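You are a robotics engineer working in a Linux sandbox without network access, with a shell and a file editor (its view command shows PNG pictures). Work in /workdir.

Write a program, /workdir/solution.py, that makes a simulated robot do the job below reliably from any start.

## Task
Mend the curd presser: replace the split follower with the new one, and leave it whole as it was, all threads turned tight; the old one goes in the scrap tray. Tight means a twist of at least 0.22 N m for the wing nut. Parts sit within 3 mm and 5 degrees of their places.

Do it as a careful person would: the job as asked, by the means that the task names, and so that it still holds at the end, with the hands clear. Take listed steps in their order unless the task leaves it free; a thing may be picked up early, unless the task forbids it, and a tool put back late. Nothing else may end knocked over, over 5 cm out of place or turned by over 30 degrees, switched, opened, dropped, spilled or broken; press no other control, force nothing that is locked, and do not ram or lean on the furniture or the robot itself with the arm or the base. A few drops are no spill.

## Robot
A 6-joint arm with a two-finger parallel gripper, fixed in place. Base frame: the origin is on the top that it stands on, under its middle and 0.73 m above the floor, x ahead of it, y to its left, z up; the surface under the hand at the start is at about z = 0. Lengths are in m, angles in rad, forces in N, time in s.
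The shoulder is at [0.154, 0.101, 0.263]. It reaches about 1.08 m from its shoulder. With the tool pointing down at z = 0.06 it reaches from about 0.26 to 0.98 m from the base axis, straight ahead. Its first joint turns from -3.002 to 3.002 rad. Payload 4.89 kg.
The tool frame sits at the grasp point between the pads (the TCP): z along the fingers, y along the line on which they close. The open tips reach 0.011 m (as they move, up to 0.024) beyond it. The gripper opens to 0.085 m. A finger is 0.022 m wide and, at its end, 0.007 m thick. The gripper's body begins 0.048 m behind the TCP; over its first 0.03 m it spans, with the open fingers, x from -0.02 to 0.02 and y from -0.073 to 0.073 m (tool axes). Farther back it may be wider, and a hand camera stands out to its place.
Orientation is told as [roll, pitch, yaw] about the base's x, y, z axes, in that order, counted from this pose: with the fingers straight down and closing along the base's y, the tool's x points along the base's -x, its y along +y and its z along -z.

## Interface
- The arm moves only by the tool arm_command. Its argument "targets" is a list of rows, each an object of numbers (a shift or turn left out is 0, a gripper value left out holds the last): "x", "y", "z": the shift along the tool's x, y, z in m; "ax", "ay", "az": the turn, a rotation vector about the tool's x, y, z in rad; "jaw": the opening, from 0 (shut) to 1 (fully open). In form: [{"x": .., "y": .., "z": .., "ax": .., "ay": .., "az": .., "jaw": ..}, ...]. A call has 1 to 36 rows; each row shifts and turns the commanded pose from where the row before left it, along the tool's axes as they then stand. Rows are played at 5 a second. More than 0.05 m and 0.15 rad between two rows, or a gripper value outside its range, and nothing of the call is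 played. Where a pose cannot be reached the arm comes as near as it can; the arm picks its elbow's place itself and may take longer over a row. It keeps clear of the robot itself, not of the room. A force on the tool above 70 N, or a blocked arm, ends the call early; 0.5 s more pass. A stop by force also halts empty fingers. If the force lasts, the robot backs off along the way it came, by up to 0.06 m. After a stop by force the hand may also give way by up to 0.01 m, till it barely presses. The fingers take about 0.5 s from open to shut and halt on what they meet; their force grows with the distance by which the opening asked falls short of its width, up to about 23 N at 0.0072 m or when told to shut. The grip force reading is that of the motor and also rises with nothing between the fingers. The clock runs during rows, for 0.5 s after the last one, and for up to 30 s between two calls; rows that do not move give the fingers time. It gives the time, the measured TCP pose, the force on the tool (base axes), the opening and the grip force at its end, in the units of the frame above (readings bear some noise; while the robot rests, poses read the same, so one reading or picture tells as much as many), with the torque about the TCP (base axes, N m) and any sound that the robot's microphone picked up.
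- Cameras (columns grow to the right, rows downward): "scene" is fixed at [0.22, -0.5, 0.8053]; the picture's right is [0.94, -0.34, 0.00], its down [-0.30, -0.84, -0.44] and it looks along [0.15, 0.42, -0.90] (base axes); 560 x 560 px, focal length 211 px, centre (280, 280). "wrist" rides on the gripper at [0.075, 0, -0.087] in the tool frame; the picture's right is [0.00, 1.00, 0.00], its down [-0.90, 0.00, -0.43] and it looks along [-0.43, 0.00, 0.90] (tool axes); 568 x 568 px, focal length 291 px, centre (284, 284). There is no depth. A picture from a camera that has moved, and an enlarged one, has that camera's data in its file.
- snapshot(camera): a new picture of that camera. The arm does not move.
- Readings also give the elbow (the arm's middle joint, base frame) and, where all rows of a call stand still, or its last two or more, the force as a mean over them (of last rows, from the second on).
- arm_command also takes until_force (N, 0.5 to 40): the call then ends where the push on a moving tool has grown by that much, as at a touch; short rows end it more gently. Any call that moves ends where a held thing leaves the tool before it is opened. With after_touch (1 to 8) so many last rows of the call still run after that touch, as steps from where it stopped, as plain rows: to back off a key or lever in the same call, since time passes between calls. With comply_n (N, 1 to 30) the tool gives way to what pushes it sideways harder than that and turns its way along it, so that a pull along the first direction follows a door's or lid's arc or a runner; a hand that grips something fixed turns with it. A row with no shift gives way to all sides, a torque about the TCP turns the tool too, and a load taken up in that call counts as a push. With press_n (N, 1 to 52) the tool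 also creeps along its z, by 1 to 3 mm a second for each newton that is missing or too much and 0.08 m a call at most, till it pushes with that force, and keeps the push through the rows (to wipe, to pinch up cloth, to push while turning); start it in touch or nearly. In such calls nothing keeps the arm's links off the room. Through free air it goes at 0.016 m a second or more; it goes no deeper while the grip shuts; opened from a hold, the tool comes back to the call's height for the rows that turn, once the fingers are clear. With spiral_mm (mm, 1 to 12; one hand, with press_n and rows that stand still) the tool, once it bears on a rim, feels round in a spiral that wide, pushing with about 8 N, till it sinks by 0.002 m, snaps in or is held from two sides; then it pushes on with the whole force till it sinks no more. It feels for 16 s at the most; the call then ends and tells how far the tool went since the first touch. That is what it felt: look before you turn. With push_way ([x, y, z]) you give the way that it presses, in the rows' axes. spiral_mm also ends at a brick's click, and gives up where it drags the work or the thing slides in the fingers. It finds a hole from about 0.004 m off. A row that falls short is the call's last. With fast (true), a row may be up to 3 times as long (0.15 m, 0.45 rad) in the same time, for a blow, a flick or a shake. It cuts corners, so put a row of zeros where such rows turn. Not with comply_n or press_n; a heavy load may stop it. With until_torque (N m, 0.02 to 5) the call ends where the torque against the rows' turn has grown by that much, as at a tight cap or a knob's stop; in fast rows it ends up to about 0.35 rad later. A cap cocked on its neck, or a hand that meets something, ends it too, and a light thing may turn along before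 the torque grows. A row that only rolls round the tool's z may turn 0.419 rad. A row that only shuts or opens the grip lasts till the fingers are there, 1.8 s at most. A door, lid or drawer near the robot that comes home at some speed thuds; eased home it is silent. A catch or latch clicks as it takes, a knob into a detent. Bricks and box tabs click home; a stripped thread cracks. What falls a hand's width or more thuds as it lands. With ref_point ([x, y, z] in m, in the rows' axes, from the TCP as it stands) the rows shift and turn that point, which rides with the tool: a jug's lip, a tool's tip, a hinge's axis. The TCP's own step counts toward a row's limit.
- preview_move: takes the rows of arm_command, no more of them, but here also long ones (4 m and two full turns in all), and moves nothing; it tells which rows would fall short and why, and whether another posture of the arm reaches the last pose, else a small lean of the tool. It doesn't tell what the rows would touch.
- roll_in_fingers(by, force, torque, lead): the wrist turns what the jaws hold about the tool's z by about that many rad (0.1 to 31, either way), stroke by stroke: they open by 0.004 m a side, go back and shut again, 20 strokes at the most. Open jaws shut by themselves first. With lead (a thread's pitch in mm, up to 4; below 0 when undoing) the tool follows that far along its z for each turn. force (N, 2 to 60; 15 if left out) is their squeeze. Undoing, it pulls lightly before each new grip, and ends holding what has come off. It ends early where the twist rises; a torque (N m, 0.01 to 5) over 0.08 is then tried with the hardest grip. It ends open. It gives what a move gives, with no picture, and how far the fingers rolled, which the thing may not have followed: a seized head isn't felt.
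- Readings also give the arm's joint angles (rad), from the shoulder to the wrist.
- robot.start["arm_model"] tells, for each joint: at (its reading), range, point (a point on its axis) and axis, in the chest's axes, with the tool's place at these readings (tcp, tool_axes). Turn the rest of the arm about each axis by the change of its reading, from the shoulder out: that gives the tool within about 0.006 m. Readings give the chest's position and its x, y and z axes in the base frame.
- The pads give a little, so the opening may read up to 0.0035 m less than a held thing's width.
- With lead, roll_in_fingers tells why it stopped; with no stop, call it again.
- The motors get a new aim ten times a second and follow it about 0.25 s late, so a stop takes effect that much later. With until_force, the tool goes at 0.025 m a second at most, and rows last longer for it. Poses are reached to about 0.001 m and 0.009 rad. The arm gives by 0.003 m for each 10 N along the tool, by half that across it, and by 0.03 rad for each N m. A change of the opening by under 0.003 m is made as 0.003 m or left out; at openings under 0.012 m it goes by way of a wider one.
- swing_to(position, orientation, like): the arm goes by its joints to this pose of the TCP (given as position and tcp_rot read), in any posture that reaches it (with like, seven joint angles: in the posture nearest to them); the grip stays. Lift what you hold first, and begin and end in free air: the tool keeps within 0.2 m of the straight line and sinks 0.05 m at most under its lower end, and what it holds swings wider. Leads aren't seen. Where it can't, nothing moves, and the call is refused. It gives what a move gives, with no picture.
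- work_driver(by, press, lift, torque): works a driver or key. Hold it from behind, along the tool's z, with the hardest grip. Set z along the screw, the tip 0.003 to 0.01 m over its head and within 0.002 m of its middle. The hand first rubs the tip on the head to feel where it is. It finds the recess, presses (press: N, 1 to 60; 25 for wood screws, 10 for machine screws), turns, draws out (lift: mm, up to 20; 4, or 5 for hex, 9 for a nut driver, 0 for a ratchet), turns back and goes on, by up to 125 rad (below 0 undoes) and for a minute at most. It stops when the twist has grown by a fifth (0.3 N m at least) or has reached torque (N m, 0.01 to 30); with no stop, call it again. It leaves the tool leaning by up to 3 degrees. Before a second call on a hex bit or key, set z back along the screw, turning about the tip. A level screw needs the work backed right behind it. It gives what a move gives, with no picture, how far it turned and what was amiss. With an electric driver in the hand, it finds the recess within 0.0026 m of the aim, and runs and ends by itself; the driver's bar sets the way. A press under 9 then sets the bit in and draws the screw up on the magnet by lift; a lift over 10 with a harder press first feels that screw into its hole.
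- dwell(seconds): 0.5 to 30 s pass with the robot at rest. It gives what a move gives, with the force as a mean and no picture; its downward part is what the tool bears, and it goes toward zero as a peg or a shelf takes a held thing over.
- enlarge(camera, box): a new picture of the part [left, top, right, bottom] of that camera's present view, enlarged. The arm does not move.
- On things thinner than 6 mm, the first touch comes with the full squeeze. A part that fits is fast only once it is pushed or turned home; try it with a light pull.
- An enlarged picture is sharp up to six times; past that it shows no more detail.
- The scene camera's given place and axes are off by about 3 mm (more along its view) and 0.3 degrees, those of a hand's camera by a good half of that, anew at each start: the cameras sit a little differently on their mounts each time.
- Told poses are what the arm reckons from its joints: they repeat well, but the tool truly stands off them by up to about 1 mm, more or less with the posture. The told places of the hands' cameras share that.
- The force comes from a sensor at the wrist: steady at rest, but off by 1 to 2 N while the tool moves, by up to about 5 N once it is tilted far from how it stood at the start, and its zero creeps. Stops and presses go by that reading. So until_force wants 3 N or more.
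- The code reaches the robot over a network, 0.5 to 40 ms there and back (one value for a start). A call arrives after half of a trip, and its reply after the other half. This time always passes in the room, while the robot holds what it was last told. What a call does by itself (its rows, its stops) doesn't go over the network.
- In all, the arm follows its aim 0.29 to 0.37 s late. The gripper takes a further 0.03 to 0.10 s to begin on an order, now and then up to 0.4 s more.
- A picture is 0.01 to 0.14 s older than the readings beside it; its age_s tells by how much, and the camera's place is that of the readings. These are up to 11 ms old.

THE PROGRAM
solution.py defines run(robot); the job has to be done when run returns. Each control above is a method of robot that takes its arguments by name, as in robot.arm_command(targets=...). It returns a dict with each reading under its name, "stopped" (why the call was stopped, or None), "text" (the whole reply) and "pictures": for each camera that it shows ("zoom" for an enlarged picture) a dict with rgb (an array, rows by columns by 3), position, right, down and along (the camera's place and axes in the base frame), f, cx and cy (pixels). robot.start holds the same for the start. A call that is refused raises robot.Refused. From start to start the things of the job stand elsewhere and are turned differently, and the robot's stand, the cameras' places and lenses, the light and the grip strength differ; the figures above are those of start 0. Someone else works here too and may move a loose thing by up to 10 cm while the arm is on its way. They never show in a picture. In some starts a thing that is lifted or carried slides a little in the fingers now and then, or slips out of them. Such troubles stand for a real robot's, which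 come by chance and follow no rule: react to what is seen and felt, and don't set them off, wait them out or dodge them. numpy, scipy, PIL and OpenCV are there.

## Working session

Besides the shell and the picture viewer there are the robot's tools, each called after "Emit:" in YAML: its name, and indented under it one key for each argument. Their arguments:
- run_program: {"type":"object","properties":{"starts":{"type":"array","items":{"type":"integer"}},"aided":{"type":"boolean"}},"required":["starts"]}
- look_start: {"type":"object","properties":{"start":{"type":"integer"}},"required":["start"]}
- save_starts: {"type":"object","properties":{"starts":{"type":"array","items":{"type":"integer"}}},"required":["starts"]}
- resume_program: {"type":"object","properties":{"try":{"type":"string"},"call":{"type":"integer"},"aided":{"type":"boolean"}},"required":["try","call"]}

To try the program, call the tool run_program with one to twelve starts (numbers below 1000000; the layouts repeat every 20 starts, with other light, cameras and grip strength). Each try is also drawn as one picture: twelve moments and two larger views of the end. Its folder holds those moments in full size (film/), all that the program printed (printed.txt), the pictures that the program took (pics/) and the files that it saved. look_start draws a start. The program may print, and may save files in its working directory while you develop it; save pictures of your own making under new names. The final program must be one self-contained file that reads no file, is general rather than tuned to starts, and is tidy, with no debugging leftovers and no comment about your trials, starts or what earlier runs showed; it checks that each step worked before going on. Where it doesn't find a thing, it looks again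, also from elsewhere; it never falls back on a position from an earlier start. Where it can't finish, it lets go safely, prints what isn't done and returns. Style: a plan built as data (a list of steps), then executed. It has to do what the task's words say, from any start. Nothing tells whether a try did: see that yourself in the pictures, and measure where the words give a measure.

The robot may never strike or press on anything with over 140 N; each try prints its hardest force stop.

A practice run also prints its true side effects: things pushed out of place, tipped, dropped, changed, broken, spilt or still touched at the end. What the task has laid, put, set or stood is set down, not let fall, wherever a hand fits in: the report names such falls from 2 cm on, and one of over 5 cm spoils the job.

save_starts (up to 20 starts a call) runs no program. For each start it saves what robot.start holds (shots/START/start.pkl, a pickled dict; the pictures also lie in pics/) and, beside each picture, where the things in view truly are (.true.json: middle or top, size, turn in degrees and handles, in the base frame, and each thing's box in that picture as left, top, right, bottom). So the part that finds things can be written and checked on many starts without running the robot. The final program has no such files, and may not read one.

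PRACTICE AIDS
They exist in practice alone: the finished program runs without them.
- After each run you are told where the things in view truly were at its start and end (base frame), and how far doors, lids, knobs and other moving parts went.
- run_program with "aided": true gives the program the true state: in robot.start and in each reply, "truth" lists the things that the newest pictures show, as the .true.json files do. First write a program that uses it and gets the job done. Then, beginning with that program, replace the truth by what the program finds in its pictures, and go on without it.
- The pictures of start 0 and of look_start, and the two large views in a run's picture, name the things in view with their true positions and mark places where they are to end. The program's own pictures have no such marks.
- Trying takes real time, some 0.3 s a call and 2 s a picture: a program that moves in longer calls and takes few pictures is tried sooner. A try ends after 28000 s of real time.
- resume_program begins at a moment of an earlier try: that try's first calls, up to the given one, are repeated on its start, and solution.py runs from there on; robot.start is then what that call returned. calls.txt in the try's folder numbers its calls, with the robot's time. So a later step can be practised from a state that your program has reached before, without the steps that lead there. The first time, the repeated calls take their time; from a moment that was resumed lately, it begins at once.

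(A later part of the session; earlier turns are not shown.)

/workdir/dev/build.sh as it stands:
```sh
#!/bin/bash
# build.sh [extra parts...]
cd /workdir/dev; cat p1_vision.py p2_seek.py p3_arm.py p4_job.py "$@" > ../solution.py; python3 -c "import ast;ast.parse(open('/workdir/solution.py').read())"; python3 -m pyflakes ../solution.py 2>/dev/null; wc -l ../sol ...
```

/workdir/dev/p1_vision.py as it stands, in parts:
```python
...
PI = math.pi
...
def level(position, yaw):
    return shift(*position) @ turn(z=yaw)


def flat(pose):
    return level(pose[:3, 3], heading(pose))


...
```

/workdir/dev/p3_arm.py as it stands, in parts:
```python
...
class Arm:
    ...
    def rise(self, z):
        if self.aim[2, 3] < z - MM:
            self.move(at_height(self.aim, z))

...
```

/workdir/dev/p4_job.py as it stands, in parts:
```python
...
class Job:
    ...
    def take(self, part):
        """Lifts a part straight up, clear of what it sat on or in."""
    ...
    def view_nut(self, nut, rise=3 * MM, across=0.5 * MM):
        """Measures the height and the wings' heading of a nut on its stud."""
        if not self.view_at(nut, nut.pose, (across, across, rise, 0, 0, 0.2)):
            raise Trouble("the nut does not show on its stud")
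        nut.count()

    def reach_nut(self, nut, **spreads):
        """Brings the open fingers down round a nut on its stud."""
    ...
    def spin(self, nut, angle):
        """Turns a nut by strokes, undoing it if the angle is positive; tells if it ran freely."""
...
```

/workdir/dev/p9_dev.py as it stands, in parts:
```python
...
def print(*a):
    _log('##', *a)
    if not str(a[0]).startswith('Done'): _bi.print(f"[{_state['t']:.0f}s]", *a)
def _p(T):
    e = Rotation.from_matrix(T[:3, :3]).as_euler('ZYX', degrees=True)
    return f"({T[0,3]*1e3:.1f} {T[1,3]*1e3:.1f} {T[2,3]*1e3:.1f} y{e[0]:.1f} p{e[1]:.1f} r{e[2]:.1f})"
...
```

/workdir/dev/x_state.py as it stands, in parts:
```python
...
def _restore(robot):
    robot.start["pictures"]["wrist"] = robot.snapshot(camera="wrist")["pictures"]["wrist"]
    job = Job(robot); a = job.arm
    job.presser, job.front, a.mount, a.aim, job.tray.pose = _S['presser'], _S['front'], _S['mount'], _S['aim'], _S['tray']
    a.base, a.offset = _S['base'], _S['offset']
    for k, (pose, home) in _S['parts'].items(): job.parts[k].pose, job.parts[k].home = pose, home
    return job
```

```bash
cd /workdir && awk '/## DROP cross/{f=1} f' runs/031_start2/log.txt | grep -v "preview_move\|snapshot\|enlarge\|none of" | cut -c1-250 | awk '/rescue|drag|FIT.*(approach|find)\.view_at|limit|stopped/' | head -90
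```

```text
   FIT35 bar find.view_at.best_fit s0.37 of1 (202.5 -567.4 138.0 y-90.3 p0.0 r0.0)  TRUE [5, -543] z0 y-125.0 t41
   FIT45 bar find.view_at.best_fit s0.23 of1 (200.1 -570.9 138.0 y-88.9 p0.0 r0.0)  TRUE [5, -543] z0 y-125.0 t41
   FIT55 bar find.view_at.best_fit s0.23 of1 (198.9 -568.7 138.0 y-89.9 p0.0 r0.0)  TRUE [5, -543] z0 y-125.0 t41
   FIT63 bar find.view_at.best_fit s0.41 of1 (5.2 -543.1 0.0 y55.4 p0.0 r0.0)  TRUE [5, -543] z0 y-125.0 t41
   FIT69 bar find.view_at.best_fit s0.25 of1 (199.8 -569.5 138.0 y-90.4 p0.0 r0.0)  TRUE [5, -543] z0 y-125.0 t41
   FIT77 bar find.view_at.best_fit s1.00 of1 (34.4 -488.2 1.9 y56.1 p1.2 r31.5)  TRUE [5, -543] z0 y-125.0 t41
   FIT84 bar find.view_at.best_fit s1.00 of1 (6.7 -530.2 4.3 y56.2 p1.1 r31.5)  TRUE [5, -543] z0 y-125.0 t41
   FIT89 bar approach.view_at.best_fit s0.68 of1 (-0.5 -539.8 10.8 y55.1 p-2.0 r41.2)  TRUE [5, -543] z0 y-125.0 t41
621 t682.5 rescue.descend.feel n36{'until_force': 8} p 31.4 -505.3 85.5 r 4 -262 -2168 j7 0.30 F[-0.7, -1.8, 0.6] Tz0.02 g64.0  
622 t683.7 rescue.descend.feel n3{'until_force': 8} p 31.5 -505.1 70.6 r 4 -260 -2168 j7 0.30 F[-0.7, -1.2, 0.7] Tz0.01 g64.0  
623 t684.5 rescue.settle.move n1 p 31.5 -505.1 70.8 r 4 -260 -2168 j7 0.30 F[-0.7, -1.4, 0.6] Tz0.01 g64.0  
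624 t685.3 rescue.settle.move n1 p 31.4 -504.9 69.8 r 4 -260 -2168 j7 0.30 F[-0.4, -1.4, 0.8] Tz0.01 g64.0  
625 t686.1 rescue.settle.move n1 p 31.0 -506.0 69.7 r 4 -260 -2168 j7 0.30 F[-0.3, -1.6, 0.6] Tz-0.01 g64.0  
626 t689.8 free.rescue.feel n15{'until_force': 5} p 24.2 -516.0 26.7 r 4 -260 -2168 j7 0.29 F[-0.5, -2.2, 0.2] Tz-0.03 g64.0  
627 t691.4 free.rescue.jaws n1 p 24.2 -516.0 26.7 r 4 -260 -2168 j7 0.29 F[-0.3, -2.2, 0.6] Tz-0.02 g38.4  
628 t692.4 free.rescue.move n2 p 30.8 -506.2 70.3 r 4 -260 -2168 j7 0.30 F[-0.6, -2.2, -0.5] Tz-0.04 g38.4  
633 t706.0 rescue.set_down.feel n29{'until_force': 4} p 450.7 -486.3 26.0 r 2 -264 -1571 j7 0.50 F[0.3, -2.5, 0.7] Tz0.03 g18.0 stopped in row 22: the force on the tool changed by as much as was asked; the commanded po 
636 t709.2 free.rescue.move n2 p 450.9 -474.9 69.7 r 2 -264 -1571 j7 0.50 F[-0.3, -1.9, 0.0] Tz0.02 g64.4  
   FIT95 bar find.view_at.best_fit s0.83 of1 (435.9 -525.5 65.2 y90.9 p-4.9 r85.0)  TRUE [451, -520] z0 y-90.0 t90
   FIT101 bar find.view_at.best_fit s0.81 of1 (436.1 -525.5 65.2 y90.9 p-4.9 r85.0)  TRUE [451, -520] z0 y-90.0 t90
   FIT107 bar find.view_at.best_fit s0.82 of1 (436.2 -525.5 65.2 y90.9 p-4.9 r85.0)  TRUE [451, -520] z0 y-90.0 t90
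   FIT113 bar find.view_at.best_fit s0.73 of1 (460.6 -519.1 18.0 y-89.8 p0.0 r90.0)  TRUE [451, -520] z0 y-90.0 t90
   FIT117 bar approach.view_at.best_fit s0.88 of1 (442.1 -519.9 17.3 y90.4 p-0.7 r91.3)  TRUE [451, -520] z0 y-90.0 t90
686 t774.7 free.drag.jaws n1 p 452.3 -518.7 256.7 r 1 0 -1131 j7 0.00 F[-0.9, -1.9, 0.1] Tz0.0 g0.0  
689 t786.1 drag.descend.feel n36{'until_force': 8} p 451.6 -519.4 75.8 r 0 -2 -3135 j7 2.00 F[-0.7, -1.4, 0.2] Tz0.02 g0.0  
690 t787.3 drag.descend.feel n3{'until_force': 8} p 450.8 -519.2 60.5 r 0 -2 -3135 j7 2.00 F[-0.2, -2.1, -0.2] Tz0.01 g0.0  
691 t788.7 free.drag.feel n21{'until_force': 3} p 451.0 -519.2 59.3 r 0 0 -3135 j7 2.00 F[-0.8, -2.0, 0.4] Tz0.03 g0.0 stopped in row 4: the force on the tool changed by as much as was asked; the commanded pos 
692 t789.7 drag.feel.pause n0 p 451.0 -519.2 59.3 r 0 -2 -3135 j7 2.00 F[-0.5, -1.5, 0.4] Tz0.03 g0.0  
693 t793.6 grasp.free.drag n16 p 495.3 -519.0 59.5 r 2 -3 -3135 j7 2.06 F[-2.3, -3.2, 2.6] Tz0.04 g0.0  
   FIT120 bar find.view_at.best_fit s0.84 of1 (477.4 -526.6 68.7 y90.4 p-4.1 r84.8)  TRUE [493, -520] z0 y-90.0 t90
   FIT127 bar find.view_at.best_fit s0.85 of1 (477.6 -526.6 68.7 y90.4 p-4.1 r84.8)  TRUE [493, -520] z0 y-90.0 t90
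   FIT134 bar find.view_at.best_fit s0.86 of1 (477.8 -526.6 68.7 y90.3 p-4.1 r84.8)  TRUE [493, -520] z0 y-90.0 t90
   FIT136 bar approach.view_at.best_fit s0.55 of1 (478.1 -531.3 68.7 y90.8 p-4.1 r84.8)  TRUE [493, -520] z0 y-90.0 t90
734 t850.5 free.drag.jaws n1 p 491.8 -524.6 256.5 r 4 0 -1084 j7 0.00 F[-0.4, -2.3, -0.7] Tz0.01 g0.0  
737 t861.9 drag.descend.feel n36{'until_force': 8} p 494.9 -519.0 76.7 r 1 -2 3140 j7 2.07 F[-0.7, -2.3, 0.3] Tz0.05 g0.0  
738 t863.2 drag.descend.feel n3{'until_force': 8} p 494.8 -518.7 61.5 r 1 -2 3140 j7 2.07 F[-0.4, -2.2, 0.8] Tz0.04 g0.0  
739 t864.6 free.drag.feel n21{'until_force': 3} p 494.6 -518.7 59.2 r 1 -2 3140 j7 2.07 F[-0.9, -1.5, 0.5] Tz0.05 g0.0 stopped in row 5: the force on the tool changed by as much as was asked; the commanded pos 
740 t865.6 drag.feel.pause n0 p 494.7 -518.7 59.2 r 1 -2 3140 j7 2.07 F[-0.9, -1.4, 0.4] Tz0.05 g0.0  
741 t869.4 grasp.free.drag n16 p 538.8 -518.9 59.4 r 2 -5 3140 j7 2.13 F[-3.2, -2.3, 3.5] Tz0.0 g0.0  
   FIT142 bar find.view_at.best_fit s0.82 of1 (523.9 -526.9 59.9 y90.0 p-0.2 r86.7)  TRUE [537, -521] z0 y-90.0 t90
   FIT144 bar approach.view_at.best_fit s0.36 of1 (526.2 -523.6 59.9 y90.1 p-0.2 r86.7)  TRUE [537, -521] z0 y-90.0 t90
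764 t900.9 free.drag.jaws n1 p 536.0 -526.3 256.9 r 4 2 -1026 j7 0.00 F[-0.8, -2.5, -0.2] Tz-0.01 g0.0  
767 t912.6 drag.descend.feel n36{'until_force': 8} p 537.9 -519.0 80.4 r 2 -2 3140 j7 2.13 F[-0.6, -1.6, 1.0] Tz0.02 g0.0  
768 t914.0 drag.descend.feel n4{'until_force': 8} p 538.0 -519.4 61.0 r 2 -2 3138 j7 2.13 F[-0.4, -1.5, 0.2] Tz0.06 g0.0  
769 t915.4 free.drag.feel n20{'until_force': 3} p 538.2 -519.3 59.3 r 2 0 3140 j7 2.13 F[-0.8, -1.9, 1.2] Tz0.04 g0.0 stopped in row 4: the force on the tool changed by as much as was asked; the commanded pos 
770 t916.4 drag.feel.pause n0 p 538.2 -519.3 59.3 r 2 0 3140 j7 2.13 F[-0.6, -1.7, 0.7] Tz0.04 g0.0  
771 t919.9 grasp.free.drag n16 p 557.0 -519.7 60.6 r 12 134 -3138 j7 2.11 F[-0.4, -1.1, -0.5] Tz0.06 g0.0 stopped in row 16: the force on the tool passed its limit at 74 N (the readings are from a 
   FIT150 bar find.view_at.best_fit s0.83 of1 (525.8 -528.7 73.4 y90.1 p-0.1 r84.7)  TRUE [542, -521] z0 y-90.0 t90
   FIT156 bar find.view_at.best_fit s0.85 of1 (525.4 -528.9 77.2 y89.5 p3.8 r84.7)  TRUE [542, -521] z0 y-90.0 t90
   FIT162 bar find.view_at.best_fit s0.82 of1 (526.1 -528.6 73.4 y90.1 p-0.1 r84.7)  TRUE [542, -521] z0 y-90.0 t90
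   FIT168 bar find.view_at.best_fit s0.73 of1 (551.6 -520.5 18.0 y-89.8 p0.0 r90.0)  TRUE [542, -521] z0 y-90.0 t90
   FIT173 bar approach.view_at.best_fit s0.84 of1 (533.8 -521.4 16.6 y90.9 p-1.2 r91.3)  TRUE [542, -521] z0 y-90.0 t90
825 t993.9 free.drag.jaws n1 p 519.5 -519.5 258.6 r 58 -94 -656 j7 -0.42 F[0.1, -2.1, 0.1] Tz0.06 g0.0  
828 t1006.0 drag.descend.feel n36{'until_force': 8} p 538.4 -522.3 79.6 r 14 105 -3129 j7 2.08 F[-0.7, -1.9, 0.8] Tz0.05 g0.0  
829 t1007.2 drag.descend.feel n3{'until_force': 8} p 539.7 -522.9 64.8 r 14 105 -3129 j7 2.09 F[-0.5, -2.2, 0.4] Tz0.06 g0.0  
830 t1009.1 free.drag.feel n21{'until_force': 3} p 540.1 -522.0 60.1 r 14 105 -3129 j7 2.09 F[0.0, -1.7, 1.1] Tz0.04 g0.0 stopped in row 7: the force on the tool changed by as much as was asked; the commanded pos 
831 t1010.1 drag.feel.pause n0 p 540.2 -522.1 60.1 r 14 105 -3129 j7 2.09 F[-0.1, -1.6, 1.2] Tz0.04 g0.0  
832 t1013.9 grasp.free.drag n16 p 568.2 -522.4 62.1 r 14 215 -3138 j7 2.10 F[-56.6, 2.7, -0.3] Tz0.05 g0.0  
   FIT176 bar find.view_at.best_fit s0.82 of1 (543.4 -527.0 62.5 y91.7 p-0.4 r86.3)  TRUE [557, -521] z0 y-88.0 t90
   FIT183 bar find.view_at.best_fit s0.81 of1 (543.8 -527.3 62.5 y91.7 p-0.5 r86.3)  TRUE [557, -521] z0 y-88.0 t90
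   FIT188 bar approach.view_at.best_fit s0.33 of1 (544.6 -529.7 62.5 y91.9 p-0.5 r86.3)  TRUE [557, -521] z0 y-88.0 t90
864 t1058.8 free.drag.jaws n1 p 547.2 -524.7 260.9 r 54 -92 -635 j7 -0.41 F[-1.1, -2.4, 0.4] Tz0.02 g0.0  
867 t1065.4 drag.descend.feel n36{'until_force': 8} p 556.5 -517.2 226.1 r 19 119 -3109 j7 2.09 F[-2.9, -1.2, 1.3] Tz0.07 g0.0 stopped in row 10: the force on the tool changed by as much as was asked; the commanded po 
869 t1067.2 drag.descend.move n1 p 554.8 -516.4 246.0 r 16 108 -3108 j7 2.09 F[-1.0, -2.6, 0.0] Tz0.05 g0.0  
   FIT193 bar find.view_at.best_fit s0.73 of1 (547.9 -521.3 18.0 y91.6 p0.0 r90.0)  TRUE [557, -521] z0 y-88.0 t90
   FIT197 bar approach.view_at.best_fit s0.80 of1 (548.4 -517.7 15.4 y90.7 p1.9 r91.6)  TRUE [557, -521] z0 y-88.0 t90
888 t1092.1 free.drag.jaws n1 p 552.5 -518.0 261.9 r 10 -107 -232 j7 -0.79 F[0.4, -1.7, 0.2] Tz0.04 g0.0  
891 t1099.7 drag.descend.feel n36{'until_force': 8} p 556.2 -519.8 218.0 r 18 117 -3098 j7 2.07 F[-2.2, -1.7, 0.4] Tz0.08 g0.0 stopped in row 11: the force on the tool changed by as much as was asked; the commanded po 
893 t1101.5 drag.descend.move n1 p 553.6 -519.3 237.5 r 16 110 -3098 j7 2.07 F[-0.4, -1.9, 0.4] Tz0.05 g0.0  
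   FIT201 bar find.view_at.best_fit s0.73 of1 (547.9 -521.2 18.0 y91.6 p0.0 r90.0)  TRUE [557, -521] z0 y-88.0 t90
   FIT205 bar approach.view_at.best_fit s0.79 of1 (548.6 -517.6 15.5 y90.7 p1.9 r91.6)  TRUE [557, -521] z0 y-88.0 t90
912 t1126.6 free.drag.jaws n1 p 552.0 -518.2 261.3 r 7 -105 -229 j7 -0.80 F[0.2, -1.8, 0.4] Tz0.04 g0.0  
915 t1134.2 drag.descend.feel n36{'until_force': 8} p 556.6 -518.8 217.7 r 19 122 -3095 j7 2.07 F[-2.7, -1.7, 0.2] Tz0.15 g0.0 stopped in row 11: the force on the tool changed by as much as was asked; the commanded po 
917 t1136.0 drag.descend.move n1 p 554.4 -518.7 238.0 r 19 103 -3094 j7 2.07 F[-0.9, -2.1, 1.1] Tz0.02 g0.0  
```

```bash
cd /workdir && cat dev/mkres.py dev/x_state.py dev/x_undo.py; ls runs/031_start7 | head -30; grep -n "rescue\.\|set_down\|release" runs/031_start7/log.txt | grep -v preview | cut -c1-220 | head -70
```

```text
import sys,pickle,numpy as np
r,s=sys.argv[1].split('/'); k=int(sys.argv[2])
d=pickle.load(open(f'/workdir/runs/{r}_start{s}/state_{k:02d}.pkl','rb'))
d.pop('wrist')
def lit(x):
    if isinstance(x,np.ndarray): return f"np.array({x.tolist()})"
    if isinstance(x,dict): return '{'+', '.join(f'{a!r}: {lit(b)}' for a,b in x.items())+'}'
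    if isinstance(x,tuple): return '('+', '.join(lit(b) for b in x)+',)'
    if isinstance(x,np.floating): return repr(float(x))
    return repr(x)
open('/workdir/dev/x_state.py','w').write(f'''
_S = {lit(d)}
_STEP = {k}
def _restore(robot):
    robot.start["pictures"]["wrist"] = robot.snapshot(camera="wrist")["pictures"]["wrist"]
    job = Job(robot); a = job.arm
    job.presser, job.front, a.mount, a.aim, job.tray.pose = _S['presser'], _S['front'], _S['mount'], _S['aim'], _S['tray']
    a.base, a.offset = _S['base'], _S['offset']
    for k, (pose, home) in _S['parts'].items(): job.parts[k].pose, job.parts[k].home = pose, home
    return job
''')
print('try',f'{r}_start{s}','call',d['n'])

_S = {'n': 464, 'presser': np.array([[0.0013147725875514715, 0.9999991356861481, 0.0, 0.300041332686187], [-0.9999991356861481, 0.0013147725875514715, 0.0, -0.41986200948743035], [0.0, 0.0, 1.0, 0.0], [0.0, 0.0, 0.0, 1.0]]), 'front': -1, 'mount': np.array([[-0.0004724264672919503, 0.9031839101583551, 0.4292535395827246, -0.07651620170814659], [0.9999992075958497, -7.42019429593341e-05, 0.0012567027273601894, -0.0008742409273908217], [0.0011668851298630312, 0.42925379314006806, -0.9031831594167141, 0.08557520057351518], [0.0, 0.0, 0.0, 1.0]]), 'aim': np.array([[0.15038879765693147, 0.9886269314252493, -2.6150784361465642e-20, 0.2999439094447144], [-0.9886269314252496, 0.15038879765693167, 3.16763971313372e-19, -0.5049773788032812], [-3.1709417796352087e-19, 2.178438308921352e-20, 0.9999999999999958, 0.20720479415702175], [0.0, 0.0, 0.0, 1.0]]), 'base': np.array([0.06, 0.0]), 'offset': 0.13401357, 'tray': np.array([[-0.0009238125035251901, -0.9999995732851381, 0.0, 0.4064842205729369], [0.9999995732851381, -0.0009238125035251901, 0.0, -0.14969600573064804], [0.0, 0.0, 1.0, 0.0], [0.0, 0.0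, 0.0, 1.0]]), 'parts': {'near nut': (np.array([[0.0056053332964954555, 0.9999842899959155, 0.0, 0.12993577118289626], [-0.9999842899959155, 0.0056053332964954555, 0.0, -0.4191599692238119], [0.0, 0.0, 0.9999999999999999, 8.673617379884035e-19], [0.0, 0.0, 0.0, 1.0]]), np.array([[1.0, -1.287061439041004e-19, 0.0, -0.0853565877032389], [1.5900527036915516e-19, 1.0, 0.0, 3.307304823352286e-05], [0.0, 0.0, 1.0, 0.156], [0.0, 0.0, 0.0, 1.0]]),), 'far nut': (np.array([[0.15448928393359415, 0.9879944641290684, 0.0, 0.29989879178380774], [-0.9879944641290683, 0.15448928393359418, 0.0, -0.5047898317735767], [0.0, 0.0, 1.0, 0.15620479415702185], [0.0, 0.0, 0.0, 1.0]]), np.array([[1.0, -1.287061439041004e-19, 0.0, 0.08487019357885794], [1.5900527036915516e-19, 1.0, 0.0, -0.00013736312565587605], [0.0, 0.0, 1.0, 0.156], [0.0, 0.0, 0.0, 1.0]]),), 'cross bar': (np.array([[-0.0006414769153849382, 0.9999997942536624, 0.0, 0.30001411060257815], [-0.9999997942536624, -0.0006414769153849384, 0.0, -0.41981216849353653], [0.0, 0.0, 0.9999999999999999, 0.138], [0.0, 0.0, 0.0, 1.0]]), np.array([[1.0, 0.0, 0.0, 0.0], [0.0, 1.0, 0.0, 0.0], [0.0, 0.0, 1.0, 0.138], [0.0, 0.0, 0.0, 1.0]]),), 'split follower': (np.array([[-0.1282890046722252, -0.9917368256146434, 0.0, 0.4068229376803102], [0.9917368256146434, -0.1282890046722252, 0.0, -0.1503631773321859], [0.0, 0.0, 1.0, 0.004], [0.0, 0.0, 0.0, 1.0]]), np.array([[1.0, 0.0, 0.0, 0.0], [0.0, 1.0, 0.0, 0.0], [0.0, 0.0, 1.0, 0.072], [0.0, 0.0, 0.0, 1.0]]),), 'new follower': (np.array([[0.008017082081879581, 0.9999678626810427, 0.0, 0.29920557290123717], [-0.9999678626810425, 0.008017082081879581, 0.0, -0.4197517410104477], [0.0, 0.0, 0.9999999999999999, 0.072], [0.0, 0.0, 0.0, 1.0]]), np.array([[1.0, 0.0, 0.0, 0.0], [0.0, 1.0, 0.0, 0.0], [0.0, 0.0, 1.0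, 0.072], [0.0, 0.0, 0.0, 1.0]]),)}}
_STEP = 10
def _restore(robot):
    robot.start["pictures"]["wrist"] = robot.snapshot(camera="wrist")["pictures"]["wrist"]
    job = Job(robot); a = job.arm
    job.presser, job.front, a.mount, a.aim, job.tray.pose = _S['presser'], _S['front'], _S['mount'], _S['aim'], _S['tray']
    a.base, a.offset = _S['base'], _S['offset']
    for k, (pose, home) in _S['parts'].items(): job.parts[k].pose, job.parts[k].home = pose, home
    return job

def _run(robot):
    job = _restore(robot); arm = job.arm
    for name in ("near nut", "far nut"):
        nut = job.parts[name]
        job.reach_nut(nut, rise=2 * MM, across=2 * MM)
        job.wind_back(nut, 1); y0 = heading(nut.pose)
        arm.settle(level(nut.pose[:3, 3] + nut.grip * UP, heading(arm.aim)))
        zero = arm.torque; arm.jaws(0.0); out = []
        for k in range(26):
            arm.play([{"az": -0.025}] * 3); a = arm.torque - zero; arm.pause()
            out.append(f"{a:.2f}/{arm.torque - zero:.2f}")
        nut.pose = level(nut.pose[:3, 3], heading(arm.hand)); arm.jaws(nut.jaw); job.view_nut(nut)
        print(name, ' '.join(out), 'turned', round(math.degrees(wrap(heading(nut.pose) - y0, PI))), _p(nut.pose))
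        arm.rise(0.24)
calls.txt
drop_1.pkl
drop_2.pkl
drop_3.pkl
drop_4.pkl
film
film.png
fits
log.txt
pics
printed.txt
solution.py
state_00.pkl
state_01.pkl
state_02.pkl
state_03.pkl
state_04.pkl
state_05.pkl
state_06.pkl
state_07.pkl
state_08.pkl
state_09.pkl
state_10.pkl
state_11.pkl
129:117 t183.4 carry.release.jaws n1 p 79.4 -519.2 25.6 r -2 7 -1583 j7 -0.21 F[0.2, -0.1, 0.1] Tz0.01 g50.8  
246:226 t334.9 carry.release.jaws n1 p 79.4 -620.3 24.9 r 2 0 -1580 j7 -0.18 F[0.1, 0.1, 0.8] Tz0.02 g50.8  
359:318 t416.7 rescue.descend.feel n36{'until_force': 8} p 16.5 -558.0 80.3 r 2 257 -1215 j7 -0.59 F[0.0, 1.1, -0.1] Tz0.06 g64.0  
360:319 t418.0 rescue.descend.feel n3{'until_force': 8} p 16.5 -557.9 65.1 r 2 257 -1215 j7 -0.59 F[-0.5, 0.7, -0.4] Tz0.02 g64.0  
361:320 t418.8 rescue.settle.move n1 p 16.5 -557.9 65.2 r 2 257 -1215 j7 -0.59 F[-0.2, 0.8, -0.5] Tz0.04 g64.0  
362:321 t419.6 rescue.settle.move n1 p 16.7 -558.0 66.4 r 2 257 -1215 j7 -0.59 F[-0.1, 0.7, -0.6] Tz0.03 g64.0  
363:322 t420.4 rescue.settle.move n1 p 16.1 -557.0 67.5 r 2 257 -1215 j7 -0.60 F[-0.4, 0.8, -0.7] Tz0.02 g64.0  
364:323 t424.3 free.rescue.feel n16{'until_force': 5} p 11.8 -546.9 28.1 r 3 257 -1215 j7 -0.61 F[-1.5, 0.7, 1.0] Tz0.0 g64.0 stopped in row 16: the force on the tool changed by as much as was asked; the commanded po 
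365:324 t425.4 rescue.feel.pause n0 p 11.9 -547.0 28.2 r 3 257 -1215 j7 -0.61 F[-1.2, 0.6, 0.4] Tz0.0 g64.0  
366:325 t427.0 free.rescue.jaws n1 p 12.4 -547.4 29.9 r 5 256 -1215 j7 -0.61 F[1.3, 2.4, 6.7] Tz-0.1 g36.1  
367:326 t428.0 free.rescue.move n2 p 16.3 -557.6 71.8 r 5 255 -1213 j7 -0.60 F[0.1, 0.2, -1.0] Tz0.01 g36.1  
370:329 t432.3 set_down.travel.move n7 p -51.9 -700.6 259.8 r 5 253 -1573 j7 -0.31 F[-0.2, 1.2, -0.7] Tz-0.01 g36.1  
371:330 t434.7 set_down.travel.move n9 p -50.4 -701.6 48.8 r 4 243 -1572 j7 -0.31 F[-0.9, 0.5, -0.8] Tz-0.03 g36.1  
372:331 t438.4 rescue.set_down.feel n27{'until_force': 4} p -50.1 -702.1 29.9 r 4 251 -1573 j7 -0.31 F[0.6, 1.3, 2.5] Tz0.01 g36.1 stopped in row 16: the force on the tool changed by as much as was asked; the commanded p
373:332 t439.5 set_down.feel.pause n0 p -50.2 -702.1 30.0 r 4 251 -1573 j7 -0.31 F[-0.5, 1.3, -1.7] Tz-0.01 g36.1  
374:333 t440.5 set_down.release.jaws n1 p -50.2 -702.1 30.0 r 5 251 -1573 j7 -0.31 F[-0.8, 0.6, -0.6] Tz0.01 g64.0  
375:334 t441.5 free.rescue.move n2 p -50.2 -713.4 73.7 r 4 251 -1573 j7 -0.30 F[-0.8, 0.8, -0.4] Tz0.0 g64.0  
411:366 t480.7 carry.release.jaws n1 p -20.0 -659.3 25.8 r 3 -4 -1569 j7 -0.33 F[0.1, 0.5, 0.4] Tz0.0 g64.0  
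452:401 t522.5 carry.release.jaws n1 p 356.5 -249.4 60.7 r 12 12 -1569 j7 0.51 F[-0.2, 0.0, 1.1] Tz0.0 g64.5  
589:509 t652.5 carry.release.jaws n1 p 249.4 -520.6 128.4 r -5 21 -1573 j7 0.11 F[-0.5, 0.6, 0.2] Tz0.01 g64.5  
723:616 t787.6 carry.release.jaws n1 p 249.0 -520.7 164.0 r -9 9 -1569 j7 0.11 F[0.4, 0.7, 0.0] Tz0.01 g64.0  
798:683 t837.8 rescue.descend.feel n36{'until_force': 8} p 46.2 -524.6 84.6 r -2 2 115 j7 -1.97 F[0.1, 0.8, 0.4] Tz0.01 g51.3  
799:684 t839.0 rescue.descend.feel n3{'until_force': 8} p 46.5 -524.7 70.2 r 0 2 115 j7 -1.97 F[0.5, 0.0, 0.7] Tz0.03 g51.3  
800:685 t839.9 rescue.settle.move n1 p 46.4 -524.8 70.4 r -2 2 115 j7 -1.97 F[0.5, 0.0, 0.6] Tz0.02 g51.3  
801:686 t840.7 rescue.settle.move n1 p 46.6 -523.0 69.1 r -2 2 115 j7 -1.97 F[0.1, 0.7, 0.3] Tz0.02 g51.3  
802:687 t844.3 free.rescue.feel n15{'until_force': 5} p 46.5 -523.8 23.7 r -2 2 115 j7 -1.97 F[0.4, 0.8, 0.4] Tz0.02 g51.3  
803:688 t845.5 free.rescue.jaws n1 p 46.0 -523.9 27.5 r -4 7 124 j7 -1.98 F[1.2, 1.8, 11.4] Tz0.02 g16.7  
804:689 t846.6 free.rescue.move n2 p 46.9 -522.9 68.6 r 0 7 124 j7 -1.98 F[0.3, 0.1, 0.1] Tz0.0 g16.7  
807:692 t852.0 set_down.travel.move n13 p 79.5 -703.7 260.7 r -9 -2 -1576 j7 -0.15 F[0.2, 1.4, 0.1] Tz-0.01 g16.7  
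808:693 t854.5 set_down.travel.move n9 p 79.0 -703.8 49.0 r -7 -2 -1574 j7 -0.16 F[-0.2, 0.4, 0.4] Tz0.01 g16.7  
809:694 t858.5 rescue.set_down.feel n26{'until_force': 4} p 79.0 -703.7 27.7 r -7 -2 -1574 j7 -0.16 F[0.1, 0.6, 0.5] Tz-0.01 g16.7 stopped in row 17: the force on the tool changed by as much as was asked; the commanded p
810:695 t859.5 set_down.feel.pause n0 p 79.0 -703.7 27.7 r -7 -2 -1574 j7 -0.16 F[0.1, 0.3, 0.3] Tz-0.01 g16.7  
811:696 t860.5 set_down.release.jaws n1 p 79.0 -703.7 27.7 r -7 -2 -1574 j7 -0.16 F[-0.2, 0.7, 0.0] Tz0.0 g51.7  
812:697 t861.6 free.rescue.move n2 p 78.9 -704.1 72.6 r -7 -2 -1574 j7 -0.16 F[-0.1, 0.4, -0.3] Tz-0.02 g51.7  
857:735 t908.7 rescue.descend.feel n36{'until_force': 8} p 86.6 -774.5 83.1 r 2 -268 1811 j7 2.80 F[-0.8, 1.6, 0.0] Tz0.02 g51.7  
858:736 t909.9 rescue.descend.feel n3{'until_force': 8} p 86.7 -774.6 68.6 r 2 -267 1811 j7 2.80 F[-0.3, 1.1, 0.2] Tz0.03 g51.7  
859:737 t910.7 rescue.settle.move n1 p 86.8 -774.5 68.3 r 2 -268 1811 j7 2.80 F[-0.6, 1.1, 0.5] Tz0.02 g51.7  
860:738 t914.4 free.rescue.feel n15{'until_force': 5} p 83.4 -763.5 24.9 r 2 -268 1811 j7 2.80 F[-0.8, 0.7, 0.6] Tz0.0 g51.7  
861:739 t916.0 free.rescue.jaws n1 p 83.4 -763.5 25.1 r 2 -268 1811 j7 2.80 F[-1.0, 0.5, 0.9] Tz0.0 g42.0  
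862:740 t917.0 free.rescue.move n2 p 86.3 -774.6 68.3 r 2 -267 1811 j7 2.80 F[-0.1, 1.8, -0.2] Tz0.05 g42.0  
865:743 t924.1 set_down.travel.move n21 p 49.8 -673.2 260.4 r -5 -269 -1574 j7 -0.23 F[0.6, 0.2, 0.1] Tz-0.04 g42.0  
866:744 t926.5 set_down.travel.move n9 p 48.6 -672.5 50.6 r -5 -267 -1576 j7 -0.23 F[0.0, -0.6, 0.9] Tz0.02 g42.0  
867:745 t931.2 rescue.set_down.feel n27{'until_force': 4} p 48.7 -672.9 25.1 r -5 -267 -1576 j7 -0.23 F[0.3, -0.6, 0.8] Tz0.0 g42.0 stopped in row 21: the force on the tool changed by as much as was asked; the commanded 
868:746 t932.2 set_down.feel.pause n0 p 48.7 -673.0 25.1 r -5 -267 -1576 j7 -0.23 F[0.5, -0.6, 0.8] Tz0.0 g42.0  
869:747 t933.2 set_down.release.jaws n1 p 48.6 -673.0 25.1 r -5 -267 -1567 j7 -0.23 F[-0.1, -0.3, 1.3] Tz0.01 g51.3  
870:748 t934.3 free.rescue.move n2 p 48.6 -660.3 67.8 r -4 -267 -1567 j7 -0.24 F[0.1, -0.3, 0.7] Tz-0.04 g51.7  
898:773 t967.4 rescue.descend.feel n36{'until_force': 8} p 48.9 -636.9 81.6 r -11 -790 -1562 j7 -0.23 F[0.3, -2.7, 2.1] Tz-0.04 g51.3  
899:774 t969.1 rescue.descend.feel n5{'until_force': 8} p 48.2 -636.9 55.6 r -11 -790 -1562 j7 -0.23 F[0.7, -3.2, 2.3] Tz-0.08 g51.3  
900:775 t969.9 rescue.settle.move n1 p 48.2 -637.0 55.8 r -11 -790 -1562 j7 -0.23 F[0.9, -3.0, 2.5] Tz-0.09 g51.3  
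901:776 t970.7 rescue.settle.move n1 p 48.2 -636.9 55.8 r -11 -790 -1562 j7 -0.23 F[1.2, -2.8, 2.5] Tz-0.12 g51.3  
902:777 t971.5 rescue.settle.move n1 p 48.5 -635.5 56.9 r -11 -790 -1562 j7 -0.23 F[0.9, -2.4, 2.2] Tz-0.12 g51.7  
903:778 t975.2 free.rescue.feel n15{'until_force': 5} p 48.2 -667.7 25.3 r -9 -790 -1562 j7 -0.22 F[0.5, -3.0, 2.7] Tz-0.06 g51.3  
904:779 t976.2 free.rescue.jaws n1 p 48.2 -667.7 25.5 r -11 -790 -1562 j7 -0.22 F[0.4, -3.1, 2.8] Tz-0.04 g42.0  
905:780 t977.2 free.rescue.move n2 p 49.0 -635.5 56.5 r -9 -790 -1562 j7 -0.23 F[0.7, -3.4, 1.3] Tz-0.08 g42.0  
908:783 t985.3 set_down.travel.move n25 p 62.1 -759.3 260.4 r -5 1044 3134 j7 0.83 F[-1.3, -2.9, 3.5] Tz0.35 g42.0  
909:784 t987.7 set_down.travel.move n9 p 61.6 -758.8 45.3 r -5 1044 3134 j7 0.83 F[-1.7, -2.7, 2.4] Tz0.3 g42.0  
910:785 t992.2 rescue.set_down.feel n24{'until_force': 4} p 60.4 -758.8 21.1 r -4 1044 3136 j7 0.82 F[-2.6, -2.2, 3.6] Tz0.29 g42.0 stopped in row 20: the force on the tool changed by as much as was asked; the commanded 
911:786 t993.2 set_down.feel.pause n0 p 60.5 -758.8 21.1 r -5 1044 3136 j7 0.82 F[-2.5, -2.5, 3.3] Tz0.28 g42.0  
912:787 t994.2 set_down.release.jaws n1 p 60.5 -758.8 21.0 r -5 1044 3136 j7 0.82 F[-2.5, -2.3, 3.0] Tz0.26 g51.3  
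913:788 t995.3 free.rescue.move n2 p 22.1 -758.2 43.4 r -4 1042 3136 j7 0.77 F[-1.6, -2.7, 3.5] Tz0.32 g51.7  
965:834 t1049.2 carry.release.jaws n1 p 249.9 -605.6 189.1 r -5 0 -1576 j7 0.10 F[-0.4, 1.6, 0.6] Tz0.02 g50.8  
1142:977 t1264.5 rescue.descend.feel n36{'until_force': 8} p 282.6 -407.5 81.9 r 7 -794 -2232 j7 1.08 F[-0.2, -1.9, 1.1] Tz-0.07 g50.8  
1143:978 t1265.4 rescue.settle.move n1 p 282.5 -407.4 82.0 r 7 -793 -2231 j7 1.08 F[0.0, -1.6, 1.1] Tz-0.05 g50.8  
1144:979 t1266.2 rescue.settle.move n1 p 282.4 -407.5 81.0 r 7 -794 -2232 j7 1.08 F[0.2, -2.2, 1.3] Tz-0.1 g50.8  
1145:980 t1267.0 rescue.settle.move n1 p 282.9 -406.1 81.0 r 7 -794 -2230 j7 1.09 F[1.3, -2.3, 1.1] Tz-0.19 g50.8  
1146:981 t1270.7 free.rescue.feel n15{'until_force': 5} p 264.0 -431.8 49.3 r 7 -792 -2230 j7 1.00 F[0.8, -1.7, 1.1] Tz-0.13 g50.8  
1147:982 t1271.9 free.rescue.jaws n1 p 257.3 -426.3 49.3 r -12 -792 -2232 j7 1.01 F[-22.1, 18.1, 6.4] Tz-0.64 g7.9  
1148:983 t1274.3 free.rescue.jaws n1 p 257.4 -426.3 49.2 r -11 -794 -2236 j7 1.01 F[1.0, -2.0, 1.2] Tz-0.19 g50.8  
1149:984 t1275.4 free.rescue.move n2 p 282.7 -406.3 80.6 r 5 -789 -2229 j7 1.08 F[0.1, -2.5, 1.4] Tz-0.11 g50.8  
1205:1029 t1334.3 carry.release.jaws n1 p 249.8 -434.9 188.4 r 7 3 -1567 j7 0.12 F[-0.1, 0.9, 0.0] Tz0.02 g50.8  
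```

```bash
cd /workdir && awk '/## DROP cross/{f=1} f' runs/031_start4/log.txt | grep -v "preview_move\|snapshot\|enlarge\|none of" | cut -c1-220 | awk '/rescue.jaws|rescue.feel|drag|FIT.*(approach|find|confirm)\.view_at|limit|##|release/' | head -90
```

```text
## DROP cross bar at rel [3.0, -49.0, 262.0] in lower.travel.move
##   it slipped from the fingers
   FIT44 bar find.view_at.best_fit s0.36 of1 (301.0 -520.6 138.0 y-90.8 p0.0 r0.0)  TRUE [85, -516] z0 y-126.0 t180
   FIT52 bar find.view_at.best_fit s0.73 of1 (86.4 -514.0 -0.3 y54.2 p2.8 r0.7)  TRUE [85, -516] z0 y-126.0 t180
   FIT55 bar confirm.view_at.best_fit s0.83 of1 (85.1 -516.6 -2.5 y53.7 p0.5 r-0.5)  TRUE [85, -516] z0 y-126.0 t180
   FIT56 bar approach.view_at.best_fit s0.80 of1 (85.3 -516.1 -2.5 y53.6 p0.5 r-0.5)  TRUE [85, -516] z0 y-126.0 t180
554 t778.2 free.rescue.feel n16{'until_force': 5} p 67.5 -539.9 19.9 r 4 3 -2211 j7 0.40 F[-0.5, -0.6, 0.1] Tz0.02 g64.4  
555 t780.0 free.rescue.jaws n1 p 67.2 -540.0 23.0 r 2 0 -2213 j7 0.41 F[0.7, 2.2, 8.4] Tz0.0 g36.1  
##   it slipped from the fingers
   FIT58 bar find.view_at.best_fit s0.90 of1 (128.4 -801.0 0.0 y95.4 p0.0 r0.0)  TRUE [131, -800] z0 y-85.0 t175
   FIT59 bar confirm.view_at.best_fit s0.92 of1 (128.7 -800.9 0.0 y95.4 p0.0 r0.0)  TRUE [131, -800] z0 y-85.0 t175
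   FIT60 bar approach.view_at.best_fit s0.87 of1 (128.3 -801.2 0.0 y95.3 p0.0 r0.0)  TRUE [131, -800] z0 y-85.0 t175
##   it slipped from the fingers
   FIT62 bar find.view_at.best_fit s0.91 of1 (128.1 -802.5 0.0 y100.5 p0.0 r0.0)  TRUE [128, -802] z0 y-80.0 t180
   FIT63 bar approach.view_at.best_fit s0.88 of1 (128.2 -802.5 0.0 y100.4 p0.0 r0.0)  TRUE [128, -802] z0 y-80.0 t180
619 t869.1 carry.release.jaws n1 p 300.4 -521.0 163.6 r -4 -10 -1573 j7 0.20 F[-0.1, -0.5, -0.1] Tz0.01 g64.4  
## Done: put the cross bar on the studs.
   FIT67 nut find.view_at.best_fit s0.97 of1 (127.0 -623.2 0.0 y60.6 p0.0 r0.0)  TRUE [127, -622] z0 y-119.0 t0
   FIT68 nut approach.view_at.best_fit s0.99 of1 (127.2 -622.8 0.0 y60.4 p0.0 r0.0)  TRUE [127, -622] z0 y-119.0 t0
##   it slipped from the fingers
   FIT69 nut find.view_at.best_fit s0.24 of20 (301.9 -606.8 163.5 y-44.3 p0.0 r0.0)  TRUE [189, -617] z0 y-67.0 t0
   FIT75 nut find.view_at.best_fit s0.27 of1 (203.9 -599.7 9.0 y9.2 p-19.0 r92.0)  TRUE [189, -617] z0 y-67.0 t0
   FIT78 nut confirm.view_at.best_fit s0.95 of1 (189.5 -617.7 0.0 y113.1 p0.0 r0.0)  TRUE [189, -617] z0 y-67.0 t0
   FIT79 nut approach.view_at.best_fit s0.97 of1 (189.0 -616.7 0.0 y113.1 p0.0 r0.0)  TRUE [189, -617] z0 y-67.0 t0
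681 t957.3 free.rescue.feel n15{'until_force': 5} p 189.0 -617.3 23.0 r 2 0 398 j7 -1.98 F[-0.3, -1.0, -0.1] Tz0.03 g51.5  
682 t959.1 free.rescue.jaws n1 p 189.0 -617.3 23.0 r 2 0 398 j7 -1.98 F[-0.2, -0.7, -0.1] Tz0.03 g41.7  
690 t973.0 set_down.release.jaws n1 p 110.2 -620.9 22.8 r 0 2 2 j7 -1.71 F[-0.1, -0.6, 0.0] Tz0.02 g51.2  
   FIT81 nut find.view_at.best_fit s0.97 of1 (110.7 -621.1 0.0 y90.1 p0.0 r0.0)  TRUE [111, -621] z0 y-90.0 t0
   FIT82 nut approach.view_at.best_fit s0.99 of1 (110.3 -620.6 0.0 y90.3 p0.0 r0.0)  TRUE [111, -621] z0 y-90.0 t0
725 t1017.9 carry.release.jaws n1 p 300.0 -605.4 189.7 r 0 2 -1571 j7 0.17 F[-0.2, -0.5, 0.2] Tz0.03 g50.7  
## Done: put the far nut on its stud.
## Done: screw the far nut down.
   FIT90 nut find.view_at.best_fit s0.97 of1 (46.4 -485.2 9.0 y-93.9 p19.0 r92.0)  TRUE [36, -484] z-7 y86.0 t90
   FIT91 nut confirm.view_at.best_fit s0.92 of1 (46.4 -485.7 9.0 y-93.9 p19.0 r92.0)  TRUE [36, -484] z-7 y86.0 t90
   FIT92 nut approach.view_at.best_fit s0.86 of1 (46.5 -485.2 9.0 y-93.9 p19.0 r92.0)  TRUE [36, -484] z-7 y86.0 t90
891 t1185.8 free.rescue.feel n15{'until_force': 5} p 43.6 -485.7 23.0 r -4 3 -80 j7 -1.80 F[0.1, -0.2, 0.4] Tz0.01 g50.7  
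892 t1187.7 free.rescue.jaws n1 p 43.6 -485.6 23.0 r -4 3 -80 j7 -1.80 F[0.0, -0.4, 0.7] Tz0.02 g40.9  
900 t1203.4 set_down.release.jaws n1 p 129.8 -604.9 22.7 r -2 2 -1567 j7 -0.11 F[0.1, -0.4, 0.3] Tz0.02 g51.2  
   FIT94 nut find.view_at.best_fit s0.53 of1 (130.2 -605.4 13.6 y178.5 p0.0 r125.0)  TRUE [130, -597] z-7 y1.0 t90
   FIT97 nut approach.view_at.best_fit s0.88 of1 (130.4 -607.4 9.0 y-178.6 p19.0 r92.0)  TRUE [130, -597] z-7 y1.0 t90
930 t1246.3 free.rescue.feel n16{'until_force': 5} p 129.9 -586.8 25.3 r -2 -785 -1558 j7 -0.12 F[-1.9, -0.5, 1.3] Tz0.19 g51.2  
931 t1247.4 free.rescue.jaws n1 p 130.6 -586.7 25.1 r 0 -789 -1561 j7 -0.12 F[-2.4, -0.8, 1.4] Tz0.22 g3.9 stopped in row 1: the held thing left the tool; the commanded pose is now the measured one 
932 t1248.7 free.rescue.jaws n1 p 130.6 -586.7 25.0 r -2 -789 -1559 j7 -0.12 F[-2.2, -0.4, 0.9] Tz0.23 g51.2  
936 t1253.2 free.drag.jaws n1 p 129.9 -554.1 260.1 r -2 -789 -1559 j7 -0.13 F[-1.9, -0.6, 0.4] Tz0.18 g0.0  
939 t1265.3 drag.descend.feel n36{'until_force': 8} p 130.2 -599.8 80.2 r 0 -2 23 j7 -1.70 F[-0.1, -0.6, 0.4] Tz0.04 g0.0  
940 t1267.4 drag.descend.feel n7{'until_force': 8} p 130.3 -600.1 45.6 r 0 -2 23 j7 -1.70 F[-0.2, -0.4, 0.5] Tz0.03 g0.0  
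941 t1268.6 free.drag.feel n20{'until_force': 3} p 130.3 -600.3 44.7 r 0 -2 23 j7 -1.70 F[-0.2, -0.3, 0.9] Tz0.03 g0.0 stopped in row 3: the force on the tool changed by as much as was asked; the commanded pos 
942 t1269.7 drag.feel.pause n0 p 130.3 -600.3 44.7 r 0 -2 23 j7 -1.70 F[-0.3, -0.3, 0.5] Tz0.03 g0.0  
943 t1273.6 grasp.free.drag n16 p 85.4 -601.3 29.1 r 0 -2 23 j7 -1.77 F[0.7, -0.5, 0.1] Tz0.0 g0.0  
   FIT100 nut find.view_at.best_fit s0.18 of1 (115.9 -611.8 9.0 y55.2 p-19.0 r92.0)  TRUE [127, -623] z0 y-84.0 t0
   FIT103 nut confirm.view_at.best_fit s0.95 of1 (127.0 -623.6 0.0 y96.4 p0.0 r0.0)  TRUE [127, -623] z0 y-84.0 t0
   FIT104 nut approach.view_at.best_fit s0.98 of1 (126.7 -623.8 0.0 y96.3 p0.0 r0.0)  TRUE [127, -623] z0 y-84.0 t0
##   it slipped from the fingers
   FIT106 nut find.view_at.best_fit s0.95 of1 (128.0 -623.2 0.0 y88.6 p0.0 r0.0)  TRUE [128, -623] z0 y-91.0 t0
   FIT107 nut approach.view_at.best_fit s0.99 of1 (128.0 -622.9 0.0 y88.6 p0.0 r0.0)  TRUE [128, -623] z0 y-91.0 t0
1007 t1360.2 carry.release.jaws n1 p 300.2 -435.6 188.5 r 2 0 -1570 j7 0.23 F[-0.2, -0.5, 0.4] Tz0.03 g50.7  
## Done: put the near nut on its stud.
```

```bash
cd /workdir && grep -n -B4 "it slipped" runs/031_start4/log.txt | grep -v "FIT\|preview" | cut -c1-240 | tail -42
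```

```text
150-   LANDED 1 [('wing nut', [-85, 0, 174], 'tilt', 0), ('wing nut', [85, 0, 166], 'tilt', 0)]
152-139 t215.7 move.travel.move n5 p 257.7 -457.2 259.9 r -3 0 -2393 j7 0.96 F[-0.2, 0.1, 0.2] Tz0.03 g72.5  
153-140 t216.6 move.travel.move n1 p 257.7 -457.1 259.8 r -3 0 -2393 j7 0.96 F[-0.3, 0.1, 0.4] Tz0.03 g72.5  
154:##   it slipped from the fingers
--
204-186 t277.7 travel.rise.move n3 p 299.6 -435.0 259.1 r -4 -2 -288 j7 -1.05 F[-0.3, -0.4, -0.7] Tz-0.01 g17.9  
206-188 t280.4 lower.travel.move n10 p 129.6 -520.0 259.2 r -5 -3 -1569 j7 -0.13 F[0.0, -0.1, -0.5] Tz0.0 g17.9  
207-189 t281.8 lower.travel.move n9 p 129.8 -519.9 165.9 r -5 -3 -1568 j7 -0.13 F[0.0, -0.1, 0.1] Tz0.02 g0.0 stopped in row 5: the held thing left the tool; the commanded pose is now the measured one heard: thud
208:##   it slipped from the fingers
--
437-   LANDED 2 [('new follower', [230, -95, 33], 'tilt', 0), ('split follower', [-1, 0, 105], 'tilt', 0)]
439-398 t572.6 move.travel.move n10 p 331.5 -480.7 259.7 r 2 3 -1566 j7 0.26 F[-0.2, -0.3, 0.0] Tz0.02 g72.5  
440-399 t573.5 move.travel.move n1 p 331.5 -480.8 259.6 r 2 3 -1566 j7 0.26 F[-0.2, -0.4, 0.1] Tz0.03 g72.5  
441:##   it slipped from the fingers
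--
577-517 snapshot travel.move.scene 
578-   LANDED 3 [('cross bar', [-4, -215, 9], 'tilt', 180)]
580-519 t723.8 move.travel.move n11 p 250.9 -523.0 260.9 r 2 2 -1571 j7 0.10 F[-0.1, -0.5, 0.0] Tz0.01 g72.5  
581:##   it slipped from the fingers
--
631-556 t781.1 free.rescue.move n2 p 67.4 -540.0 64.7 r 0 -2 -2213 j7 0.41 F[-0.4, -0.1, -1.7] Tz-0.03 g36.1  
632-557 t783.4 travel.rise.move n8 p 67.4 -539.7 259.8 r 0 0 -2213 j7 0.41 F[0.0, -0.4, -1.8] Tz-0.02 g36.1  
634-559 t786.8 set_down.travel.move n12 p 129.0 -820.3 259.7 r 3 12 -1571 j7 -0.08 F[-0.1, 0.0, -0.4] Tz0.0 g0.0 stopped in row 12: the held thing left the tool; the commanded pose is now the measured on heard: thud
635:##   it slipped from the fingers
--
664-584 t818.8 grasp.settle.move n1 p 128.2 -801.4 25.9 r 0 0 -1475 j7 -0.18 F[-0.3, -0.4, 0.2] Tz0.01 g64.1  
665-585 t820.6 take.grasp.jaws n1 p 128.3 -801.4 26.1 r 0 0 -1475 j7 -0.18 F[-0.1, 0.0, -0.1] Tz0.01 g36.1  
666-586 t822.2 carry.take.feel n4{'until_force': 9} p 128.1 -802.0 35.6 r 2 0 -1475 j7 -0.18 F[-0.1, -0.6, -1.7] Tz-0.03 g36.1  
667-587 t824.1 travel.rise.move n9 p 128.2 -801.4 196.3 r 0 -1 -1475 j7 -0.18 F[-0.1, -0.4, -0.7] Tz-0.02 g0.0 stopped in row 7: the held thing left the tool; the commanded pose is now the measured one heard: thud
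668:##   it slipped from the fingers
--
735-645 t898.4 carry.take.feel n4{'until_force': 9} p 127.3 -622.4 35.3 r 0 0 -2089 j7 0.41 F[0.2, -0.7, -1.0] Tz0.0 g17.9  
736-646 t900.9 travel.rise.move n9 p 127.2 -622.2 259.5 r 0 0 -2089 j7 0.41 F[-0.2, -0.5, -0.8] Tz-0.02 g17.9  
738-648 t902.5 lower.travel.move n7 p 231.0 -611.9 259.5 r 2 -4 -1779 j7 0.27 F[-0.5, -0.4, -0.3] Tz0.02 g0.0 stopped in row 5: the held thing left the tool; the commanded pose is now the measured one heard: thud
739:##   it slipped from the fingers
--
1099-970 t1311.7 grasp.settle.move n1 p 126.5 -624.0 25.4 r -4 2 -1461 j7 -0.22 F[0.1, -0.5, 0.4] Tz0.02 g51.2  
1100-971 t1313.5 take.grasp.jaws n1 p 126.5 -623.9 25.4 r -4 2 -1461 j7 -0.22 F[0.0, -0.5, 0.6] Tz0.02 g17.9  
1101-972 t1315.1 carry.take.feel n4{'until_force': 9} p 126.4 -623.8 35.0 r -4 4 -1461 j7 -0.22 F[-0.3, -0.5, -0.4] Tz0.0 g17.9  
1102-973 t1317.3 travel.rise.move n9 p 126.6 -623.5 238.5 r -4 2 -1461 j7 -0.22 F[-0.1, 0.0, -0.2] Tz-0.02 g0.0 stopped in row 9: the held thing left the tool; the commanded pose is now the measured one heard: thud
1103:##   it slipped from the fingers
```

```bash
cd /workdir/dev && python3 mkres.py 031/6 1 && grep -n "^15[2-7] \|^15[2-7]\b" ../runs/031_start6/calls.txt | head; cat > x_stuck.py <<'E'

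def _run(robot):
    job = _restore(robot); arm = job.arm; arm.aim = flat(arm.hand)
    nut = job.parts["near nut"]
    nut.pose = level((0.4849, 0.1998, 0.1635), math.radians(34))
    arm.rise(0.214)
    job.reach_nut(nut)
    print('in', job.spin(nut, -PI)); job.view_nut(nut); print(_p(nut.pose))
    print('out', job.spin(nut, 3 * PI)); job.view_nut(nut); print(_p(nut.pose))
    arm.rise(0.214)
    job.take(nut); print('taken', _p(arm.hand), arm.gap)
E
./build.sh p9_dev.py x_state.py x_stuck.py
```

```text
try 031_start6 call 95
152:152 215.1 s arm_command
153:153 216.3 s arm_command
154:154 217.3 s dwell
155:155 218.2 s arm_command
156:156 219.3 s arm_command
157:157 220.2 s arm_command
1758 ../solution.py
```

Emit:
resume_program:
  try: "031_start6"
  call: 156
  aided: true

```text
start 6: the program ran to its end; ended at 280 s after 47 calls; force stops 0; side effects: cp nut is still touched; picture: runs/032_start6/film.png
truly, at the start (base frame, m): curd mould middle [0.57, 0.2, 0.062], turned 0.0 degrees; new follower middle [0.811, 0.202, 0.033], turned -72.0 degrees; cross bar middle [0.57, 0.2, 0.147], turned 0.0 degrees; wing nut middle [0.485, 0.2, 0.166], turned 0.0 degrees; wing nut middle [0.655, 0.2, 0.166], turned 0.0 degrees; split follower middle [0.57, 0.2, 0.105], turned 0.0 degrees; scrap top [0.3, 0.305, 0.004], turned 0.0 degrees
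truly, at the end (base frame, m): curd mould middle [0.57, 0.2, 0.062], turned 0.0 degrees; new follower middle [0.811, 0.202, 0.033], turned -72.0 degrees; cross bar middle [0.57, 0.2, 0.147], turned 0.0 degrees; wing nut middle [0.485, 0.2, 0.191], turned -146.0 degrees; split follower middle [0.57, 0.2, 0.105], turned 0.0 degrees; scrap top [0.3, 0.305, 0.004], turned 0.0 degrees; scrap tray middle [0.3, 0.305, 0.015], turned 0.0 degrees
[241s] in True
[242s] (484.5 199.9 162.9 y33.9 p0.0 r0.0)
[268s] out True
[269s] (484.3 200.1 163.4 y34.4 p0.0 r0.0)
[280s] taken (484.9 200.0 206.9 y34.5 p-0.0 r0.1) 0.0179
end at 279.8 calls 47
```

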